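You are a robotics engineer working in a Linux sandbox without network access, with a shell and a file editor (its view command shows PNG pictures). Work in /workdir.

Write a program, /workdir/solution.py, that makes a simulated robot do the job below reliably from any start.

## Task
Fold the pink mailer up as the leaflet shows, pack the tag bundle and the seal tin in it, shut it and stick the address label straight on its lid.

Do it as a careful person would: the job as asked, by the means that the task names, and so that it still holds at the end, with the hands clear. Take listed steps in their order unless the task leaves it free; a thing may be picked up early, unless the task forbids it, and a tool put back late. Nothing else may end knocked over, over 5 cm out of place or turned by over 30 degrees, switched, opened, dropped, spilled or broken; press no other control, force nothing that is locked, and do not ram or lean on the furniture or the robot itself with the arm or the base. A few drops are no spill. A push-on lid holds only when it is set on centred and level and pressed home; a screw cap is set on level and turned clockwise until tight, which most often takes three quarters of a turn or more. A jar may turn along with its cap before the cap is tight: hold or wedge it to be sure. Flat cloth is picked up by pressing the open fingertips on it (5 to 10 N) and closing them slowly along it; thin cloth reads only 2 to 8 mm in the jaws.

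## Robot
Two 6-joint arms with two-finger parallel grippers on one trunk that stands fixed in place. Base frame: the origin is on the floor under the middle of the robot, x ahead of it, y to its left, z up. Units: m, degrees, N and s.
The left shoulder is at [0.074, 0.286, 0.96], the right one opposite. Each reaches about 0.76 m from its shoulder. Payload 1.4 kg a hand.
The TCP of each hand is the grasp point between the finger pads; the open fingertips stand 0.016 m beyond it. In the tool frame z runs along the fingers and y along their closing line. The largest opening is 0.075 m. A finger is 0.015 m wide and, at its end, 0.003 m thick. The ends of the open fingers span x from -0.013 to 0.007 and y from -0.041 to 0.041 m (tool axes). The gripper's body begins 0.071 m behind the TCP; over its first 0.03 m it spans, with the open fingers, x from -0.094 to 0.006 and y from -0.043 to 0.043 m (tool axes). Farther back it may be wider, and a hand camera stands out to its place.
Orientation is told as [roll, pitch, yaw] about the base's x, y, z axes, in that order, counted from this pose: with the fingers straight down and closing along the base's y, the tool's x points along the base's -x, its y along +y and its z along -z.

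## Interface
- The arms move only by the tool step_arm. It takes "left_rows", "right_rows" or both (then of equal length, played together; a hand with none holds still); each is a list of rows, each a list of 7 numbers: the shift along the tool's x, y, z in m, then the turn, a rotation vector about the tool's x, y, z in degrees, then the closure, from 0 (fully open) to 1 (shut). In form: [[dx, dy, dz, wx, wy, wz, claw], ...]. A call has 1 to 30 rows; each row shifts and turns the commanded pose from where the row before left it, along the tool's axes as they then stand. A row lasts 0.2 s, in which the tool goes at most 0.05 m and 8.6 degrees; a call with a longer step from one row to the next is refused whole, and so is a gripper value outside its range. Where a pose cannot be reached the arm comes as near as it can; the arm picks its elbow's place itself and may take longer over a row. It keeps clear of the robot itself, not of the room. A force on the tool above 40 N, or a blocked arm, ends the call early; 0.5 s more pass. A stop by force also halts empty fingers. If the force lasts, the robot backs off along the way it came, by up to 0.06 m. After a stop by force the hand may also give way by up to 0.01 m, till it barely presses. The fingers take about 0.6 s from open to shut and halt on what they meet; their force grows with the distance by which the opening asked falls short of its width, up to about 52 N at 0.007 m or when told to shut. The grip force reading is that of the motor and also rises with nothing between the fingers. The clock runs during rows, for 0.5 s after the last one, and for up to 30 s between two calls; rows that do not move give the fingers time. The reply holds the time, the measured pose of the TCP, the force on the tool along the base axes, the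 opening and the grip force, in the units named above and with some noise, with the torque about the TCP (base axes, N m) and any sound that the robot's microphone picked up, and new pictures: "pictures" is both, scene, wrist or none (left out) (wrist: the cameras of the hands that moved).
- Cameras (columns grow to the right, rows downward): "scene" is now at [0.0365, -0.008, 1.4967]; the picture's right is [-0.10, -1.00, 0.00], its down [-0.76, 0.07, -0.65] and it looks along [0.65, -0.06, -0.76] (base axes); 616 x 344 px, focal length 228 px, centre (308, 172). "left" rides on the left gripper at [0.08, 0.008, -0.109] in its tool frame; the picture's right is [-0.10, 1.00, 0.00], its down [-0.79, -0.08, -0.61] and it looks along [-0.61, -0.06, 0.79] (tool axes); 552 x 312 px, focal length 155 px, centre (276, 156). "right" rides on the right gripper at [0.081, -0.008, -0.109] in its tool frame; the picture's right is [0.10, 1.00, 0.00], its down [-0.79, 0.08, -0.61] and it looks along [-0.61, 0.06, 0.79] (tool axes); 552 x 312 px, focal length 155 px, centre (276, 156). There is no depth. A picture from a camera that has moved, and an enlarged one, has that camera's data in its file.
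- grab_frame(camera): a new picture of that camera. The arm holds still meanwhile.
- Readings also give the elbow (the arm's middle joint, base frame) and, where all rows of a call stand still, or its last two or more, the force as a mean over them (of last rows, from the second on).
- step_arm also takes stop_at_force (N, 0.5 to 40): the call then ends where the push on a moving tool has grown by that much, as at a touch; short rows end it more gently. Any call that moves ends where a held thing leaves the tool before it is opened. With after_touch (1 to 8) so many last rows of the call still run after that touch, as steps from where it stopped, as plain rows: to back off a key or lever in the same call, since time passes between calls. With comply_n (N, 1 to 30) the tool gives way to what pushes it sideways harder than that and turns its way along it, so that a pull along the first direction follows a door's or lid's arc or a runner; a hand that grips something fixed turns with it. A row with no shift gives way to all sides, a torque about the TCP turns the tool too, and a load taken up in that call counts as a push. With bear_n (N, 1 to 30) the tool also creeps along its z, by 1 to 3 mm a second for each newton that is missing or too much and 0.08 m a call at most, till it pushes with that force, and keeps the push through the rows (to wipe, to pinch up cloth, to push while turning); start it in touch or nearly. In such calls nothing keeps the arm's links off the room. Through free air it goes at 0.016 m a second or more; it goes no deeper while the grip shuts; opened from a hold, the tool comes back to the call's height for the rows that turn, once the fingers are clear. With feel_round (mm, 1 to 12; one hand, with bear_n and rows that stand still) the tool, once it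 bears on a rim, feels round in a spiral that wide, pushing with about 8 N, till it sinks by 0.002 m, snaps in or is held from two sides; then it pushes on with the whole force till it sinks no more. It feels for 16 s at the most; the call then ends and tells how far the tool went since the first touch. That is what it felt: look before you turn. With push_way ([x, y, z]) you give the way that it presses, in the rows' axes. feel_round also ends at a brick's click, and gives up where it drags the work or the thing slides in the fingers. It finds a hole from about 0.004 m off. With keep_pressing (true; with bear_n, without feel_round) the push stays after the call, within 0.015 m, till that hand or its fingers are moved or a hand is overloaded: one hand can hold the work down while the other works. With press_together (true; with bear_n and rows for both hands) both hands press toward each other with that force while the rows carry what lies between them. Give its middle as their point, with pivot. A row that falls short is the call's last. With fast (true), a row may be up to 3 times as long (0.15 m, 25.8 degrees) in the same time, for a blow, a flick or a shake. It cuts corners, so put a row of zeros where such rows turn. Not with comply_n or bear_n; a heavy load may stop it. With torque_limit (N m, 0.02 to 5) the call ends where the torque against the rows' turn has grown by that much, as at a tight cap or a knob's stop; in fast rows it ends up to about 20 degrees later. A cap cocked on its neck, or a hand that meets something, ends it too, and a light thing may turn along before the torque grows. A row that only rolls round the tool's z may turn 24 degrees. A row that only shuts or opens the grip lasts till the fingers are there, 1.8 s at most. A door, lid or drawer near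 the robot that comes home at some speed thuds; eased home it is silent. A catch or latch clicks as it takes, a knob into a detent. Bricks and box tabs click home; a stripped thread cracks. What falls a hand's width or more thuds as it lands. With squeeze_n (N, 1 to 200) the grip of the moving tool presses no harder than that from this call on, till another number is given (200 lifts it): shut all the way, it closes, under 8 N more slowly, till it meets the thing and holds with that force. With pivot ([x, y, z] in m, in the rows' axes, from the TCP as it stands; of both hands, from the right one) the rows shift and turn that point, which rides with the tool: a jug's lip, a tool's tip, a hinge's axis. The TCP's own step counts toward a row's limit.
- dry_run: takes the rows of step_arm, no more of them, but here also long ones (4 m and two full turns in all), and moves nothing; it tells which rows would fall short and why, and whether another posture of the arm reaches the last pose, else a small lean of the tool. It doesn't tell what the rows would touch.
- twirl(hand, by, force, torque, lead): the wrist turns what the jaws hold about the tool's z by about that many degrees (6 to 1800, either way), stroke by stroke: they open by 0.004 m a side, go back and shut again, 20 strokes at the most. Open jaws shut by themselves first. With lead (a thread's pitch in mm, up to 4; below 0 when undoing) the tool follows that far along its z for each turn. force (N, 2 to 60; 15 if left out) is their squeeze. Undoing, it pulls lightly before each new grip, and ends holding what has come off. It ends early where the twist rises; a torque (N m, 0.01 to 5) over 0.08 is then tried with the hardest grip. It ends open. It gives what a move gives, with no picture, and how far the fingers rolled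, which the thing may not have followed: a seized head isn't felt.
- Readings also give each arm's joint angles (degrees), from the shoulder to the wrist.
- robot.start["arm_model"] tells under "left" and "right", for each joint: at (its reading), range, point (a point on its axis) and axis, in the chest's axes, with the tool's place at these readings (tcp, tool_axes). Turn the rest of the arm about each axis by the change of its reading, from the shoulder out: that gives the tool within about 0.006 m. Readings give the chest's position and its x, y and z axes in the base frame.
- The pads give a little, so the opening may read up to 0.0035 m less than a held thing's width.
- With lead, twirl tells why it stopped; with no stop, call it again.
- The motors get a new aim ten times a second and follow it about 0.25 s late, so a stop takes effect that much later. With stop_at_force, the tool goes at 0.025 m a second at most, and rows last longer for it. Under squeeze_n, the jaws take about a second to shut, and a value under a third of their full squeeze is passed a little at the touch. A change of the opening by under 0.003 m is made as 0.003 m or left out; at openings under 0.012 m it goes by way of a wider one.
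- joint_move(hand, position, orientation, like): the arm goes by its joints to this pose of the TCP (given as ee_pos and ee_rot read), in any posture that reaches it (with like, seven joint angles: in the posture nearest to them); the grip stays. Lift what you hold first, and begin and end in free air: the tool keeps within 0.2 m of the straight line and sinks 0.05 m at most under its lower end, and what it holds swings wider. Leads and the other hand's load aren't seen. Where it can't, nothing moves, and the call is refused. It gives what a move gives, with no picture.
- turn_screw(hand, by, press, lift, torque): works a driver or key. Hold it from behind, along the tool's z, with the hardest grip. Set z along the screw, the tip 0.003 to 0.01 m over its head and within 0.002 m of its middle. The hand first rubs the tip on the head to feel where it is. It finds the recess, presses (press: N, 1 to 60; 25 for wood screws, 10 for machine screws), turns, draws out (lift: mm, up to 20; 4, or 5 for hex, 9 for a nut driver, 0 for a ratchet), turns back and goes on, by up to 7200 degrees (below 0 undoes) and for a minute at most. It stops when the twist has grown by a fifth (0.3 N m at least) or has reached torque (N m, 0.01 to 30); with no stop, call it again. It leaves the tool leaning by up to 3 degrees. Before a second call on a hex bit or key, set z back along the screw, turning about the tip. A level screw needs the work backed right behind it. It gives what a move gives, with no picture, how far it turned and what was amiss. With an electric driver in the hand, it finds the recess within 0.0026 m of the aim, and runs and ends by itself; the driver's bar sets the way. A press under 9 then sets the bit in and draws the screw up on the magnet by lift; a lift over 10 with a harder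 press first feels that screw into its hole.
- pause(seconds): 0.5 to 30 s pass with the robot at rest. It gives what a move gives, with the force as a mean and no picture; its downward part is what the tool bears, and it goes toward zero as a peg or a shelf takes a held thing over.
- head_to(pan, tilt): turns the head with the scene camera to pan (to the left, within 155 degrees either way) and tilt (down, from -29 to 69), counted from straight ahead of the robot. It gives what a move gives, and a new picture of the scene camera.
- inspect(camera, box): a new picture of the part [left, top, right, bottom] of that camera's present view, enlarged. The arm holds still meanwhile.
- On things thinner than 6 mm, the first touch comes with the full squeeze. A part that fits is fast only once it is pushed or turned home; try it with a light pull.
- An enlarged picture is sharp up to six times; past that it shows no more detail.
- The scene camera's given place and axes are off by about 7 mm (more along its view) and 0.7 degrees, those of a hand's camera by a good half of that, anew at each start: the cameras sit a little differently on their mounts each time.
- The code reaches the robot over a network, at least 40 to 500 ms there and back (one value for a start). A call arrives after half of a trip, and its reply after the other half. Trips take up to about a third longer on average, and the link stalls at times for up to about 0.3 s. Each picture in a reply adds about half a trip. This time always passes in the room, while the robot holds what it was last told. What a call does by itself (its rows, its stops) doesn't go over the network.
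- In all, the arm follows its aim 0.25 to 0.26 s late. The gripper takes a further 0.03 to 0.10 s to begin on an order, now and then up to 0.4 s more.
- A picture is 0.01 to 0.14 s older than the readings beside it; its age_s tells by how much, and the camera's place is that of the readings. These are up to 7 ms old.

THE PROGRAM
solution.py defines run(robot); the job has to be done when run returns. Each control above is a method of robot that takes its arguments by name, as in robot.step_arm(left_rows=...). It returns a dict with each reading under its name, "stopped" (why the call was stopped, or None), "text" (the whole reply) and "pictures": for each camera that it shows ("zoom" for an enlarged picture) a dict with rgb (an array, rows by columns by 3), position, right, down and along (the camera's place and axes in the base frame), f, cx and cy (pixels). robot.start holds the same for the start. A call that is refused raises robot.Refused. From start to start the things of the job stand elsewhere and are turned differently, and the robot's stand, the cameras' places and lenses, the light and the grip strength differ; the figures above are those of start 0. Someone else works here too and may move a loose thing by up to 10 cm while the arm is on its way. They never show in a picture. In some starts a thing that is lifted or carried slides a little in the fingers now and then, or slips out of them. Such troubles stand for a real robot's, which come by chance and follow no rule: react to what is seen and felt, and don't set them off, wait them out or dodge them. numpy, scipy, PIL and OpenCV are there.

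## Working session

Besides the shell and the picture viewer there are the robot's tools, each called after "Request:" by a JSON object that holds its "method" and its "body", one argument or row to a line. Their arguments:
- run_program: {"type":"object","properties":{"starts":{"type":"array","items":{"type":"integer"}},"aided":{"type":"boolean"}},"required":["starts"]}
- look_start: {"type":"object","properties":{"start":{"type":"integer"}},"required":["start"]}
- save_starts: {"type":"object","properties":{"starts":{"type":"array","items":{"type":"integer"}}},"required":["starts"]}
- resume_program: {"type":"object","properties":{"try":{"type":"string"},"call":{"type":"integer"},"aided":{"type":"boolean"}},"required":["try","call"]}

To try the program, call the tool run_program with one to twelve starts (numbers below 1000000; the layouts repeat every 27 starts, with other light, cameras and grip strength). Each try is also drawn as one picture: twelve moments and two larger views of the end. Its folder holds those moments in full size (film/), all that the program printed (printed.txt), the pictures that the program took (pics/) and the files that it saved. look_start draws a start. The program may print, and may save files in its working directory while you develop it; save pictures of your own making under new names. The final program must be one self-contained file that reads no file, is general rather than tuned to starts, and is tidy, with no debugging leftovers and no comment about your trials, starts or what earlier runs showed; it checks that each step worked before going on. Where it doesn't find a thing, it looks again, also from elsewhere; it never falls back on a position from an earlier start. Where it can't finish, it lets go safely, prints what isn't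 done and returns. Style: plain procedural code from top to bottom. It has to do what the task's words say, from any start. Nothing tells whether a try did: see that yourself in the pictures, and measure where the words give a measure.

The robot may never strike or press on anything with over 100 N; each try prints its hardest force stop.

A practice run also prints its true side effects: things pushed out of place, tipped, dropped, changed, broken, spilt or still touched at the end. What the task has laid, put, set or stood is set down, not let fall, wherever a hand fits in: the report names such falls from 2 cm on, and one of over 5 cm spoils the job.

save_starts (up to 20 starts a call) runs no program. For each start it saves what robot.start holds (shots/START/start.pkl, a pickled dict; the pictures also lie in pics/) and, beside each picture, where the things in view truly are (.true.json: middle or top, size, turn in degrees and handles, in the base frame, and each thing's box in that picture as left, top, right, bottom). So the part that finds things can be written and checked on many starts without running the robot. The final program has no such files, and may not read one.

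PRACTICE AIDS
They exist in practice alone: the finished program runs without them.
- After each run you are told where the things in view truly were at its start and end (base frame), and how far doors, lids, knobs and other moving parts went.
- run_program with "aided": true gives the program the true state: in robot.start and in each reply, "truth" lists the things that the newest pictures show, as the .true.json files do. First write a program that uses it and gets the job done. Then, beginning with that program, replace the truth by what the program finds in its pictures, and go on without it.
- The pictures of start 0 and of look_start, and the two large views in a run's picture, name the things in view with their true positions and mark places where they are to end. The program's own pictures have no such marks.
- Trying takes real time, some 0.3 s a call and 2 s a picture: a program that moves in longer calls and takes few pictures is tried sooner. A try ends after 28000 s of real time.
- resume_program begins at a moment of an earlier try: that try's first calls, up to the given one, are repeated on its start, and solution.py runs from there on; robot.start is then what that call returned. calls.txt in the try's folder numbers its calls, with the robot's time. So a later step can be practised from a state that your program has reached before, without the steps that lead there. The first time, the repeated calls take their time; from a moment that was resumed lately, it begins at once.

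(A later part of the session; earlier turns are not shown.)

```bash
cd /workdir; cat src/j_pack.py; cat dev/b.py; cat /tmp/p.py
```

```text
#= Packing
# Each of the goods: width, length, the height of what is seen of it, and its x in the mailer.
GOODS={'tag bundle':(0.042,0.076,0.009,-35),'seal tin':(0.05,0.05,0.017,26)}
# How far in front of the label the goods are laid out on the board.
ROW={'tag bundle':0.09,'seal tin':0.167}
def is_inside(point): return (np.abs((point-S['box']['p'])@S['box']['R'])[:2]<[0.075,0.05]).all()
def ground(point):
    """The height of the board, the mailer's base or the desk at a place."""
    return BOARD_TOP if on_board(point) else DESK+CARD*is_inside(point)
def on_ground(point): return np.r_[point[:2],ground(point)]
def sight(name,cam,centre,half):
    """Find one of the goods in a picture, from which the label and the empty mailer are blacked out."""
    rgb=np.array(cam['rgb']); corners=placed(S['label'],block((-33,33),(-45,45),[0])); looks='packed '+name if is_inside(centre) and 'tag' in name else name
    if ((corners-cam['p'])@cam['R'][:,2]).min()>0.03: cv2.fillConvexPoly(rgb,cv2.convexHull(project(cam,corners).astype('i4')),0)
    if not is_inside(centre): rgb[silhouette(frames(S['box']),cam)>0]=0
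    for reach in (half,0.02):
        thing=locate(looks,dict(cam,rgb=rgb),on_ground(centre)+GOODS[name][2]*Z,reach); centre=thing['p']
    log_sight(name,cam,thing)
    return dict(thing,p=on_ground(centre))
def note_label(cam,half):
    label=locate('label',cam,S['label']['p'],half); log_sight('address label',cam,label)
    if label['score']>1: place_feeder(label)
    return label['score']>1
def note_goods(name,cam):
    """Look for a thing where it was last seen, then in its place on the board, then around both."""
    places=[S['goods'][name]['p']] if name in S['goods'] else []
    for half,centre in [(half,centre) for half in (0.03,0.13) for centre in places+[placed(S['label'],-ROW[name]*Y)]]:
        thing=sight(name,cam,centre,half)
        if thing['score']>0.65: S['goods'][name]=thing; return True
    return False
def overlook(wanted):
    """Look down on the board from the right hand, until the wanted thing has been seen."""
    note_label(snapshot(S['label']['p'],0.16),0.11); board=placed(S['label'],np.array([0,-0.06,-0.05]))
    for stance in viewpoints('right',board,3,14):
        travel('right',stance,0.04); cam=seen_by('right'); seen={'label':note_label(cam,0.03)}
        for name in GOODS:
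            if name in S['packed']: continue
            seen[name]=note_goods(name,cam)
        if seen['label'] and seen[wanted]: return True
def seek(name):
    """Look for a thing on the board, then around it, then on the way to the mailer."""
    if overlook(name): return
    park(); board=placed(S['label'],-0.1*Y)*[1,1,0]+DESK*Z
    for centre in (board,(board+S['box']['p'])/2,S['box']['p']):
        thing=sight(name,snapshot(centre,0.22),centre,0.18)
        if thing['score']>0.65: S['goods'][name]=thing; return
    raise RuntimeError('cannot find the '+name)
def goods_balls(name,thing):
    outline=np.pad(LOOKS[name][1][0][2],((0,0),(0,1)))
    return thinned(thick(placed(thing,np.linspace(outline,np.roll(outline,1,0),7).reshape(-1,3))+0.012*Z,0.003))
def besides(name): return np.concatenate([goods_balls(*good) for good in S['goods'].items() if good[0]!=name]+[raised(card(S['box'])),S['room']])
def graspings(hand,name,thing,claw,shift):
    """Stances that take a thing by its width, this far along its length, and what they cost."""
    oblong=LOOKS[name][0]>1; yaws=[a+b for a in (0,180) for b in range(-16,17,8)] if oblong else range(0,360,15)
    choices=np.array([(yaw,slope,lean) for yaw in yaws for slope in (-10,-5,0,5,10) for lean in np.arange(-52.5,53,7.5)])
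    axes=thing['R']@Rotation.from_euler('ZXY',choices,degrees=True).as_matrix()@DOWN; along=thing['R'][:,0]*np.sign(np.cos(np.radians(choices[:,:1])))
    tips=thing['p']+shift*along+0.003*axes[:,:,2]*[1,1,0]+(0.0015-(fingertips(claw)@axes[:,2].T).min(0))[:,None]*Z
    cost=(choices[:,1]/6)**2+(choices[:,2]/60)**2+oblong*(wrapped(choices[:,0],180)/15)**2+shortfall(-axes[:,2]@unit([-0.5,0,0.87]),0.7)/3
    for tip,R,_ in S['tried']: cost+=8*(np.linalg.norm(tips-tip,axis=1)<0.03)*(axes[:,:,2]@R[:,2]>0.94)
    fine=reachable(hand,tips,axes)>1; tips,axes,cost=tips[fine],axes[fine],cost[fine]; things=thinned(besides(name)); things=things[np.linalg.norm(things[:,:3]-thing['p'],axis=1)<0.35]
    if fine.any(): cost+=np.max([trouble(hand,tips+up*Z,axes,claw,things,0.013) for up in (0,0.03,0.08)],0)+0.5*shortfall(gap(hand,tips,axes,claw,S['feeder']),0.025)
    return tips,axes,cost
def berth(name):
    """How the thing is to lie in the mailer: at its usual x, or else where there is room."""
    width,_,_,usual=GOODS[name]; taken=np.concatenate([NOTHING]+[goods_balls(other,S['goods'][other]) for other in S['packed']])
    places=[spot(S['box'],'base',x,0,0.75) for x in [side*(usual+more) for more in range(0,23,3) for side in (1,-1)]]
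    return dict(p=max(places,key=lambda place:min(cdist([place[:2]],taken[:,:2]).min(initial=1),width/2+0.009)),R=S['box']['R']@turn(Z,90))
def holds(name):
    """The hands, each with the places along a thing's length at which it may take it."""
    return [(hand,shift) for hand in HANDS for shift in ((-0.016,0,0.016) if LOOKS[name][0]>1 else (0,))]
def awkwardness(name,thing): return min(graspings(hand,name,thing,closure(GOODS[name][0]+0.016),shift)[2].min(initial=99) for hand,shift in holds(name))
def plan_transfer(name,goals):
    """The hand and the stances that take a thing to one of these goals, nearly level."""
    width,length,*_=GOODS[name]; claw=closure(width+0.016); options=[]
    for hand,shift in holds(name):
        picks=graspings(hand,name,S['goods'][name],claw,shift)
        for goal in goals if len(picks[2]) else ():
            ends=graspings(hand,name,goal,closure(width+0.007),shift); slant=cdist(picks[1][:,2],ends[1][:,2]); cost=2*picks[2][:,None]+ends[2]+(slant*length/0.01)**2+abs(shift)*60
            if not cost.size: continue
            i,j=np.unravel_index(cost.argmin(),cost.shape); placing=ends[0][j]+slant[i,j]*(length/2+abs(shift))*Z,ends[1][j],1
            options.append((cost[i,j],(transfer,hand,(picks[0][i],picks[1][i],claw),placing,goal)))
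    return cheapest(options)
def open_places(name):
    """A few roomy places on the desk, near the right arm, where a thing can be gripped afresh."""
    points=grid((0.45,-0.2),0.21,0.03,DESK).reshape(-1,3); things=besides(name); room=np.minimum(cdist(points[:,:2],things[:,:2]).min(1),space(planar(points))+0.05)
    cost=shortfall(room,0.14)+shortfall(inside_edge(points),0.13)+10*np.abs(np.abs(planar(points-shoulder('right')))-0.47); chosen=[]
    for point in points[np.argsort(cost)[:30]]:
        if all(np.linalg.norm(point-other)>0.08 for other in chosen): chosen.append(point)
    return [dict(p=point,R=turn(Z,np.degrees(np.angle(planar(point-shoulder('right'))))+yaw)) for point in chosen[:3] for yaw in (0,-50,50)[:3 if LOOKS[name][0]>1 else 1]]
def plan_shove(name):
    """The hand and stances that push a thing by its side, or drag it by its top, to where it is easier to take."""
    thing=S['goods'][name]; things=thinned(besides(name)); low=things[things[:,2]<BOARD_TOP+0.03,:2]; own=goods_balls(name,thing); oblong=LOOKS[name][0]>1; options=[]
    for ahead in [thing['R']@turn(Z,angle)[:,0] for angle in range(0,360,45)]:
        half=((own[:,:3]-thing['p'])@ahead).max(); square=np.abs(ahead@thing['R']).max()>0.9
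        for length in (0.03,0.06,0.13):
            goal=dict(thing,p=on_ground(thing['p']+length*ahead)); swept=np.concatenate([own[:,:2]+far*ahead[:2] for far in (length/2,length)])
            if cdist(swept,low).min()<min(0.015,cdist(own[:,:2],low).min()-0.003) or inside_edge(goal['p'])<0.07: continue
            behind=[on_ground(thing['p']+(max(far,0)-half-0.012)*ahead)+(min(far,0)+0.012)*ahead+0.005*Z for far in np.linspace(-0.018,length-0.004,7)]
            ways=[(behind,own,0)] if square or not oblong else []
            ways+=[([on_ground(thing['p']+far*ahead)+lead*ahead+0.017*Z for far in np.linspace(0,length,7)],NOTHING,4) for lead in (0,0.35*half*square) if oblong]
            cost,stances=cheapest([plan_slide(hand,*way,things) for hand in HANDS for way in ways])
            if cost<20: options.append((cost+2*awkwardness(name,goal)+30*length+4,(shove,*stances,goal)))
    return cheapest(options)
def plan_slide(hand,path,beside,force,things):
    """The shut fingertips' way along a path, coming down beside some things and bearing down with force."""
    tips=np.array(path)[:,None]-(CORNERS@STANCES[:,2].T).min(0)[:,None]*Z; fine=(reachable(hand,tips,STANCES)>0).all(0)&(STANCES[:,2,2]<-0.1*force); tips,axes=tips[:,fine],STANCES[fine]
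    if not fine.any(): return np.inf,None
    cost=np.max([trouble(hand,row,axes,1,things,0.016) for row in (tips[0]+0.04*Z,*tips[::3])],0)+3*shortfall(gap(hand,tips[0],axes,1,beside+[0,0,0.005,0]),0.009)+1+axes[:,2,2]; k=cost.argmin()
    return cost[k],(hand,[(tip,axes[k],1,-force*Z) for tip in tips[:,k]])
def plan_step(name):
    """The next thing to do: pack the thing, set it down where it can be gripped afresh, or push it."""
    cost,plan=plan_transfer(name,[berth(name)]); log('direct %.1f'%cost)
    if cost>22: more,relay=plan_transfer(name,open_places(name)); cost,plan=cheapest([(cost,plan),(more+6,relay)]); log('relay %.1f'%more)
    if cost>30:
        more,push=plan_shove(name); log('shove %.1f now %.1f'%(more,2*awkwardness(name,S['goods'][name])))
        if more<2*awkwardness(name,S['goods'][name]): return push
    return affordable((cost,plan),'pack the '+name,90)
def hover_over(hand,name,stance):
    """Bring the hand over a thing; how far that lies from where it was taken to be, if near."""
    park(OTHER[hand]); travel(hand,lifted_by(stance,0.055)); settle(hand,2); cam=seen_by(hand)
    before=S['goods'][name]; thing=sight(name,cam,before['p'],0.12); off=thing['p']-before['p']
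    # The label may hide it from here.
    if thing['score']<0.75: return 0*off
    S['goods'][name]=thing
    if np.linalg.norm(off)<0.015 and abs(wrapped(heading(thing['R'])-heading(before['R']),180))<10: return off
def shove(name,hand,way,goal):
    off=hover_over(hand,name,way[0])
    if off is None: return
    way=[(tip+off*[1,1,0],*rest) for tip,*rest in way]; go(hand,lifted_by(way[0],0.02)); settle(hand); go(hand,[way[0][:3],way[0]],step=0.008,hold=1)
    follow(hand,way[1:]+way[-1:]*2,3); log_lag(hand,'shove'); log_peek(); tip,R,_,push=way[-1]; back=0.008*unit(tip-way[0][0])*(not push.any())
    go(hand,[(tip-back+height*Z,R,1) for height in (0.004,0.06)]); S['goods'][name]=goal; seek(name)
def check_load(hand,name):
    log('load',name,opening(hand))
    if opening(hand)<0.004: S[hand]['load']=None
    if not -0.012<opening(hand)-GOODS[name][0]<0.008: raise RuntimeError('the %s is not in the jaws'%name)
def transfer(name,hand,picking,placing,goal):
    tip,R,claw=picking; off=hover_over(hand,name,picking); ajar=closure(GOODS[name][0]+0.007)
    if off is None: return
    picking=(tip+R[:,1]*(off@R[:,1])*[1,1,0],R,claw); go(hand,lifted_by(picking,0.025)); settle(hand); S['tried'].append(picking)
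    go(hand,[picking,(*picking,-2*Z)],step=0.008,hold=1); log_lag(hand,'pick')
    if lag(hand)[2]<-0.008: raise RuntimeError('a finger came down on something')
    S[hand]['load']=picking; go(hand,(None,None,1,-2*Z),hold=8,squeeze_n=25); check_load(hand,name); S['tried'].pop(); log_peek()
    go(hand,[(*picking[:2],1),lifted_by(picking,0.08,1)],step=0.015); check_load(hand,name); check_mailer()
    travel(hand,lifted_by(placing,0.09),0.05); go(hand,lifted_by(placing,0.07)); settle(hand,2); check_load(hand,name)
    go(hand,[placing,(*placing,-2*Z)],step=0.01,hold=1); log_lag(hand,'place'); log_peek()
    if lag(hand)[2]<-0.019: raise RuntimeError('the %s met something'%name)
    go(hand,(None,None,ajar),hold=3); S[hand]['load']=None; S['goods'][name]=goal
    go(hand,lifted_by(placing,0.08,ajar),step=0.015,squeeze_n=200)
    return is_inside(goal['p'])
def pack(name):
    for other in list(S['packed']): is_packed(other)
    seek(name)
    for _ in range(8):
        action,*plan=plan_step(name)
        if action(name,*plan): return
    raise RuntimeError('the %s could not be lined up'%name)
def is_packed(name):
    box=S['box']; thing=sight(name,snapshot(box['p'],0.12),box['p'],0.06)
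    if thing['score']>0.55 and is_inside(thing['p']): S['goods'][name]=thing; S['packed'].add(name)
    return name in S['packed']
def pack_up():
    for name in GOODS: step(name[:3],insist,'pack the '+name,lambda:is_packed(name),at_home,pack,name)
import sys,base64,pickle,glob,zlib,numpy as np
src=''.join(open(p).read() for p in sorted(glob.glob('/workdir/src/*.py')))+open('/workdir/dev/hooks.py').read()
for a in sys.argv[1:]:
    if a.endswith('.pkl'):
        n,tag,st=pickle.load(open(a,'rb')); print(a.split('/')[1],'resume at call',n); st['head']={k:st['head'][k] for k in ('p','R','f','centre')}
        st['packed']=set(st['packed']); st.setdefault('goods',{})
        for h in ('left','right'): st[h].pop('lens',0); st[h].setdefault('load',None)
        src+='BLOBS.append(%r)\n'%base64.b64encode(zlib.compress(pickle.dumps((n,tag,st))))
    elif a.endswith('.py'): src+=open(a).read()
    else: k,v=a.split('='); src+='DEV[%r]=%r\n'%(k,int(v) if v.isdigit() else v)
open('/workdir/solution.py','w').write(src); compile(src,'solution.py','exec')
exec(open('/workdir/dev/o.py').read())
log=lambda *a:None
for d in sys.argv[1:]:
  for tag,name in (('bleft','left back ear'),('bright','right back ear'))[:int(os.environ.get('N',1))]:
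    restore('runs/%s_start%s/mark_%s.pkl'%(*d.split('/'),tag))
    box=S['box']; hand=name.split()[0]; s=-SIDE[hand]; other=OTHER[hand]; held=dict(box,back=min(box['back'],73)); spots=[(name,s*120,75)]
    pl=plan_fold(hand,held,name,spots,148)[1]; mine=raised(card(held,all_but('back',*branch('lid'))))
    things=np.r_[taken_by(hand,pl),mine]
    c,prop=plan_prop(other,[-s*10,-s*30,-s*50],80,things)
    line=prop[1][:,1]@box['R']; line*=np.sign(line[2])
    print(d,tag,'yaw %d %.1f'%(heading(box['R']),c),rel(*prop),'line',line.round(2),'reach %d'%reachable(other,*prop[:2]),'gap arm %d own %d ear %d lid %d'%(1000*gap(other,*prop,sweep(hand,pl['way']+pl['leave'])),1000*gap(other,*prop,mine),1000*gap(other,*prop,card(held,[other+' back ear'])),1000*gap(other,*prop,card(dict(box,back=80),branch('lid')))),'front %d'%box['front'],'|',rel(*pl['way'][0]),rel(*pl['way'][-1]))
```

```bash
cd /workdir; cat src/k_shut.py src/l_label.py; cat dev/o.py; ls dev
```

```text
#= Shutting the lid
def set_wing(hand): set_flap(hand+' wing',80,88,fold_flap,[hand+' wing','lid'])
def turn_round(): bring_to(station(0.39,0.13,176),0.02,8)
def across(box,lean):
    """Tool axes that close across the lid's creases, leaning toward the front by this angle."""
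    return box['R']@turn(X,lean)@turn(Z,180)@DOWN
def on_edge(box,lid,tuck,depth,lean,side):
    """The flank of a finger against the tuck flap's free edge, depth mm from the fingertip."""
    R=across(box,lean)
    return spot(dict(box,lid=lid,tuck=tuck),'tuck',0,277.3)+R@[2,side*(3+0.3*depth),depth]/1000,R,1
def on_tuck(box,lid,tuck,lean,force):
    """The fingertips pushing on the tuck flap's outer face."""
    state=dict(box,lid=lid,tuck=tuck); R=across(box,lean); normal=frames(state)['tuck'][0][:,2]
    return spot(state,'tuck',0,258)-normal*((normal@R@CORNERS.T).max()+CARD/2),R,1,force*normal
def lowering(box):
    """The left hand's way that takes the lid half way down, by the tuck flap's edge."""
    stations=((-30,12),(-15,12),(0,15),(10,25),(20,32),(40,40),(55,35))
    return [on_edge(box,lid,box['tuck'],depth,45,-1) for lid,depth in stations if lid>min(box['lid'],50)-24]
def blame_wings():
    S['wings in doubt']=True; S['maybe']=[dict(S['box'],lid=angle) for angle in (0,20)]; S['box'].update({hand+' wing':80 for hand in HANDS})
    raise RuntimeError('a wing kept the lid up')
def crease_lid():
    """Take the lid down, hold it there, and bend the tuck flap over the front wall."""
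    for hand in HANDS if S.pop('wings in doubt',False) else (): set_wing(hand)
    turn_round(); box=S['box']; way=lowering(box); hover('left',way[0],0.02); go('left',way,step=0.008,hold=2); log_lag('left','lid')
    if lag('left')[2]<-0.012: blame_wings()
    S['box']=dict(box,lid=55); look('lid',others=[box]); box=S['box']; S['maybe']=[dict(box)]
    if box['lid']<40: raise RuntimeError('the finger missed the lid')
    pressing=spot(box,'base',0,12,60),across(box,-25),1; hold('right',pressing,12,0.06); log_peek()
    if lag('right')[2]<-0.005: blame_wings()
    box.update(lid=92,tuck=0); go('left',[lifted_by(on_tuck(box,92,0,30,0),0.015)]); settle('left')
    go('left',[on_tuck(box,92,tuck,30,4) for tuck in (5,25,45,65,88)],step=0.008,hold=2); lean_in('left'); wait(5); log_peek()
    go('left',[on_tuck(box,92,tuck,30,0) for tuck in (65,45,25)]); back_off('left',0.09); back_off('right',0.08); box.update(lid=55,tuck=31)
def stop_behind():
    """Set the right hand down behind the back wall, so that the mailer cannot slide or tip."""
    box=S['box']; R=across(box,-17); near,far=(spot(box,'base',0,y,1) for y in (55,70))
    hover('right',(far,R,1)); go('right',[(far,R,1),(near,R,1)]+[(near,R,1,-force*Z) for force in (3,6,10)],step=0.005)
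def curling(box):
    stations=((60,50,-20),(58,75,-10),(54,95,3),(52,108,12)); first=on_edge(box,box['lid'],box['tuck'],15,np.interp(box['tuck'],[31,75],[-25,-10]),1)
    return [first]+[(*on_edge(box,lid,tuck,15,lean,1),box['R']@[0,3,-0.6]) for lid,tuck,lean in stations if tuck>box['tuck']+10]
def curl_tuck():
    """Push the tuck flap's edge toward the lid's hinge, until its crease is well set."""
    box=S['box']; way=curling(box); tip,R,_=way[0]; ahead=box['R'][:,1]
    travel('left',(tip-0.018*ahead+0.01*Z,R,1)); go('left',(tip-0.006*ahead,R,1)); settle('left'); stop_behind()
    go('left',way[1:],step=0.008,hold=2); log_lag('left','curl'); log_peek(); wait(5)
    go('left',[on_edge(box,55,tuck,15,15,1) for tuck in (80,55,45)]); back_off('left'); back_off('right',0.08); box.update(lid=55,tuck=62)
def tuck_point(lid,tuck,along): return 56*direction(0)+[0,58.5]+109.6*direction(lid+90)+along*direction(lid+tuck+90)+direction(lid+tuck)
def astride(box,lid,lower,push,before=32):
    """Open jaws with one fingertip on the lid, so far before its end, and the other at this (y, z) in mm."""
    upper=[56,58.5]+(109.6-before)*direction(lid+90)+direction(lid); span=upper-lower
    return spot(box,'base',0,*(upper+lower)/2),across(box,np.degrees(np.arctan2(span[1],span[0]))),closure(np.linalg.norm(span)/1000),box['R']@[0,*push]
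def tucking(box):
    """The jaws close on the lid's end to keep the tuck flap bent, take it down and press it home."""
    stations=((box['lid']-3,box['tuck'],36,18,(0,0)),(48,95,40,24,(1.5,0)),(47,114,40,35,(2.5,0)),(54,114,40,36,(2.5,-0.5)),(62,113,37,36,(2,-1)),(70,107,28,32,(1.5,-1)))
    way=[astride(box,lid,tuck_point(lid,tuck,along),push,before) for lid,tuck,along,before,push in stations]
    return way+[astride(box,lid,np.array([-70,z]),(0,-force)) for lid,z,force in ((74,63,1),(82,48,2),(90,38,4),(90,38,10))]
def tuck_in():
    box=S['box']; way=tucking(box); travel('left',drawn_back(way[0],0.04)); go('left',way[0]); settle('left'); stop_behind()
    for stance in way[1:]: go('left',stance,step=0.006,hold=1); log_lag('left','tuck'); log_peek()
    back_off('left',0.07); back_off('right',0.08); S['maybe']=[dict(box)]; box.update(lid=90,tuck=89)
def shut_lid():
    if S['box']['tuck']<50: curl_tuck(); park(); look('lid','tuck')
    tuck_in()
def shut_up():
    for hand in HANDS: step('w'+hand,set_wing,hand)
    step('lid',insist,'crease the lid',lambda:bent('tuck',18)() and S['box']['lid']>40,crease_lid,moved=['lid','tuck'])
    step('curl',insist,'tuck the lid in',bent('lid',83),shut_lid,moved=['lid','tuck'])
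#= The label
# Pinches of the label's free end: the side they come from, their lean in the label's plane, their roll.
PINCHES=np.array([(side,lean,roll) for side in (-90,-65,-40,-20,0,20,40,65,90) for lean in range(-30,31,10) for roll in (1,-1) if abs(side)==90 or not lean])
def pinch_poses(label,tilt):
    """Fingertips and tool axes of all pinches, with the fingers this far from straight down."""
    side,lean,roll=PINCHES.T; places=np.c_[np.interp(side,[-90,-40,40,90],[-19,-13,13,19]),np.interp(abs(side),[0,40,90],[-32,-33,-36])-abs(lean)/7,0*side]/1000
    axes=Rotation.from_euler('ZXY',np.c_[side,0*side+tilt,lean],degrees=True).as_matrix()@DOWN
    return placed(label,places),label['R']@axes*np.c_[roll,roll,abs(roll)][:,None]
def pinch_costs(hand,tips,axes,claw,things):
    ends=(tips,tips-0.04*axes[:,:,2],tips+0.08*Z)
    return np.max([trouble(hand,end,axes,claw,things,0.006)+shortfall(gap(hand,end,axes,claw,things,False),0.02) for end in ends],0)
def takings(hand):
    """For each pinch, what it costs to take the label off the feeder, and the stance."""
    things=np.r_[S['fixed'],S['feeder'],thick(placed(S['label'],block(range(-48,49,6),[-24],[-4])),0.001)]; options=[]
    for tilt in (75,65,55,45):
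        tips,axes=pinch_poses(S['label'],tilt); costs=pinch_costs(hand,tips,axes,0.55,things)+((75-tilt)/15)**2+abs(PINCHES[:,1])/15+abs(PINCHES[:,0])/90
        options.append([(cost,(tip,R,0.55)) for cost,tip,R in zip(costs,tips,axes)])
    return [cheapest(column) for column in zip(*options)]
def label_place(box,yaw=0): return dict(p=spot(box,'base',20,0,58),R=box['R']@turn(Z,yaw))
def layings(hand,box):
    """For each pinch, what it costs to lay the label on the lid, the stance, and the label's place."""
    finger=FINGER[:12]; things=thinned(S['room']); options=[]
    for yaw,tilt in [(yaw,tilt) for yaw in (0,180) for tilt in (72,64,56,48)]:
        place=label_place(box,yaw); tips,axes=pinch_poses(place,tilt); height=0.001-(np.r_[finger,finger*[1,-1,1]]@axes[:,2].T).min(0); tips=tips+height[:,None]*Z
        costs=pinch_costs(hand,tips,axes,1,things)+((72-tilt)/12)**2+(height/0.005)**2
        options.append([(cost,((tip,R,1),place)) for cost,tip,R in zip(costs,tips,axes)])
    return [cheapest(column) for column in zip(*options)]
def plan_label(box,taken):
    return cheapest([(a[0]+b[0],(hand,k,a[1])) for hand in HANDS for k,(a,b) in enumerate(zip(taken[hand],layings(hand,box)))])
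def present_lid(taken):
    """Push the shut mailer round, if the hand that can take the label cannot lay it where it stands."""
    box=S['box']; now=plan_label(box,taken)[0]; options=[]
    for x,swing in [(x,swing) for x in (0.39,0.44) for swing in range(-60,61,20)] if now>6 else ():
        state=station(x,0.11,heading(box['R'])+swing); options.append((plan_label(state,taken)[0]+abs(swing)/25+15*np.linalg.norm(state['p']-box['p']),state))
    cost,state=cheapest(options); log('label here %.1f there %.1f'%(now,cost),state and (state['p'],heading(state['R'])))
    if cost+2<now:
        goal=planar(state['p']),planar(state['R'][:,0]),(0.02,0.02,0.12)
        insist('turn the lid toward the label',lambda:off_goal(goal)[0]<1.2 or plan_label(S['box'],taken)[0]<cost,nudge,goal,tries=8)
def take_label(hand,stance):
    """Pinch the label's free end and peel it off the feeder."""
    before=S['label']['p']; travel(hand,lifted_by(drawn_back(stance,0.04),0.06)); settle(hand)
    cam=seen_by(hand); seen=locate('label',cam,before,0.06); log_sight('address label',cam,seen)
    # This view is too flat to tell the distance, but it tells how the hand lies across it.
    ray=unit(before-cam['p']); off=seen['p']-before; sideways=off-ray*(off@ray); log('label off',off*1000,sideways*1000)
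    if seen['score']<0.7 or np.linalg.norm(off)>0.045 or np.linalg.norm(sideways)>0.022: raise RuntimeError('the label was not where it had been seen')
    stance=(stance[0]+0.8*sideways,*stance[1:]); go(hand,[drawn_back(stance,far) for far in (0.04,0.025)]); settle(hand,2)
    go(hand,stance,step=0.005); log_lag(hand,'pinch'); go(hand,(None,None,1),hold=4); log('opening',opening(hand))
    log_picture(snapshot(before,0.09),'pinch')
    if opening(hand)>0.0015: raise RuntimeError('the jaws caught the feeder')
    S[hand]['load']=stance; go(hand,[lifted_by(stance,height,1) for height in (0.03,0.1)],step=0.006); travel(hand,parked(hand),0.08)
    left=locate('label',snapshot(before,0.13),before,0.02); log('left',left['score'],left['p']-before)
    if left['score']>1.25 and np.linalg.norm(left['p']-before)<0.015: S[hand]['load']=None; raise RuntimeError('the label stayed on the feeder')
def laying(stance,place):
    """The way down on which the label's drooping far end, once it touches, stays where it belongs."""
    tip,R,_=stance; far=(placed(place,0.04*Y)-tip)*[1,1,0]; length=np.linalg.norm(far); droop=length*min(0.8,abs(R[2,2])+0.1)
    return [(tip+height*Z+far*(1-np.sqrt(1-(min(height,droop)/length)**2)),R,1) for height in (0.09,droop+0.015,*np.linspace(droop,0,5))]
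def lay_label(hand,pinch):
    """Lay the label on the lid; the other hand pins it down while the fingers draw off its glue."""
    other=OTHER[hand]; look(); stance,place=affordable(layings(hand,S['box'])[pinch],'lay the label',40); way=laying(stance,place); tip,R,_=stance
    leaving=[(tip-back*R[:,2]+up*Z,R,0.88) for back,up in ((0.024,0.008),(0.035,0.06))]; points=placed(place,block([0],(10,20,0),[0]))
    pinning=affordable(plan_press(other,points,np.r_[sweep(hand,[stance,*leaving]),S['room']]),'pin the label down',40)
    travel(hand,way[0],0.08); go(hand,way[1]); settle(hand,2)
    log_label('held'); go(hand,way[2:],step=0.005,hold=1); log_lag(hand,'lay'); log_label('laid'); S[hand]['load']=None
    hold(other,pinning,10,0.015); go(hand,(tip+0.002*Z,R,0.88),hold=3)
    go(hand,leaving,step=0.005); park(hand); go(other,[pinning,lifted_by(pinning,0.04)])
def stick_label():
    if not overlook('label'): raise RuntimeError('the label was not on the feeder')
    park(); taken={hand:takings(hand) for hand in HANDS}; present_lid(taken)
    hand,pinch,stance=affordable(plan_label(S['box'],taken),'take the label',40); log('pinch',hand,PINCHES[pinch],stance[1][:,2]); take_label(hand,stance); lay_label(hand,pinch)
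def label_on_lid():
    place=label_place(S['box']); cam=snapshot(place['p'],0.12); label=locate('stuck label',cam,place['p'],0.04); log_sight('address label',cam,label)
    return label if label['score']>0.6 else None
def press_label():
    """Press the label on all over, from its middle outward."""
    label=label_on_lid(); points=sorted(placed(label,block((-20,0,20),(-33,-11,11,33),[0])),key=lambda point:np.linalg.norm(point-label['p']))
    hand,(tip,R,_)=affordable(cheapest([(cost,(hand,stance)) for hand in HANDS for cost,stance in [plan_press(hand,[label['p']],S['room'],(0,18))]]),'press the label on')
    stances=[(point+tip-label['p'],R,1) for point in points]; hover(hand,stances[0],0.015)
    dabs=((0.01,0),(0.01,0),(0.004,0),(0,0),(0,2),(0,4),(0,7),(0,7),(0,7),(0,3),(0,0),(0.01,0))
    go(hand,[(*lifted_by(stance,height),-force*Z) for stance in stances for height,force in dabs],step=0.012); back_off(hand); park()
def label_up():
    step('label',insist,'stick the label on',label_on_lid,stick_label); step('press',press_label); look('lid'); label=label_on_lid()
    if not label or S['box']['lid']<83: raise RuntimeError('the mailer did not stay shut and labelled')
    askew=abs(wrapped(heading(label['R'])-heading(S['box']['R']),180)); log('askew',askew); log_label('end')
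    if askew>6: print('The label is %.0f degrees askew.'%askew)
import sys,time,pickle,glob,json,os
from PIL import Image
for p in sorted(glob.glob('/workdir/src/*.py')): exec(compile(open(p).read(),p,'exec'))
np.set_printoptions(precision=3,suppress=True,linewidth=190)
log=print
def mark(*a): pass
def draw(box,cam,k=1):
    im=cv2.resize(np.ascontiguousarray(cam['rgb']),None,fx=k,fy=k,interpolation=cv2.INTER_CUBIC)
    for u in visible_borders(box,cam)[1]: cv2.circle(im,tuple(np.round((u+0.5)*k-0.5).astype(int)),1,(0,255,0),-1)
    return im
def sheet(ims,cols,path='/tmp/m.png',scale=1):
    ims=list(ims); ims+=[ims[0]*0]*(-len(ims)%cols); im=np.vstack([np.hstack(ims[k:k+cols]) for k in range(0,len(ims),cols)]); Image.fromarray(cv2.resize(im,None,fx=scale,fy=scale,interpolation=cv2.INTER_AREA)).save(path)
def why(hand,way,things=None):
    print('  reach',[int(reachable(hand,*p[:2])) for p in way]); print('  head',[int(1000*headroom(hand,*p[:3])) for p in way])
    if things is not None: print('  gap',[int(1000*gap(hand,*p[:3],things[k] if isinstance(things,list) else things)) for k,p in enumerate(way)])
    k=np.argmin([reachable(hand,*p[:2]) for p in way]); print('  worst q',k,joints(hand,way[k][0]-way[k][1]@TIP,way[k][1]))
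def log_if(*a): pass
def restore(f):
    n,tag,st=pickle.load(open(f,'rb')); S.update(st); S.setdefault('tried',[])
def rel(p,R,*_): return '(%d,%d,%d l%d,%d x%d,%d,%d)'%(*((p-S['box']['p'])@S['box']['R']*1000),*(-R[:,2]@S['box']['R']*10)[:2].round(),*(R[:,0]@S['box']['R']*10).round())
def pic(f):
    j=json.load(open(f[:-4]+'.json')); j['rgb']=np.array(Image.open(f).convert('RGB')); return camera(j)
acts.py
acts_old.py
acts_old2.py
b.py
bench.py
build.py
cal1.py
cal2.py
cal3.py
core.py
devtools.py
e1.py
e10.py
e11.py
e12.py
e13.py
e14.py
e15.py
e16.py
e17.py
e18.py
e19.py
e2.py
e20.py
e21.py
e22.py
e23.py
e24.py
e25.py
e26.py
e27.py
e28.py
e29.py
e3.py
e30.py
e31.py
e32.py
e33.py
e34.py
e35.py
e36.py
e37.py
e38.py
e39.py
e4.py
e40.py
e41.py
e42.py
e43.py
e44.py
e45.py
e46.py
e47.py
e48.py
e49.py
e5.py
e6.py
e7.py
e8.py
e9.py
ears.py
ed.py
f.sh
hooks.py
lab0.py
lay.py
lib0.py
lid.py
mont.py
names.py
o.py
off.py
pk.py
plan.py
plan_old.py
pn.py
s.sh
sides.py
tags.py
topdown.py
v.sh
vis.py
vis0.py
x0.py
```

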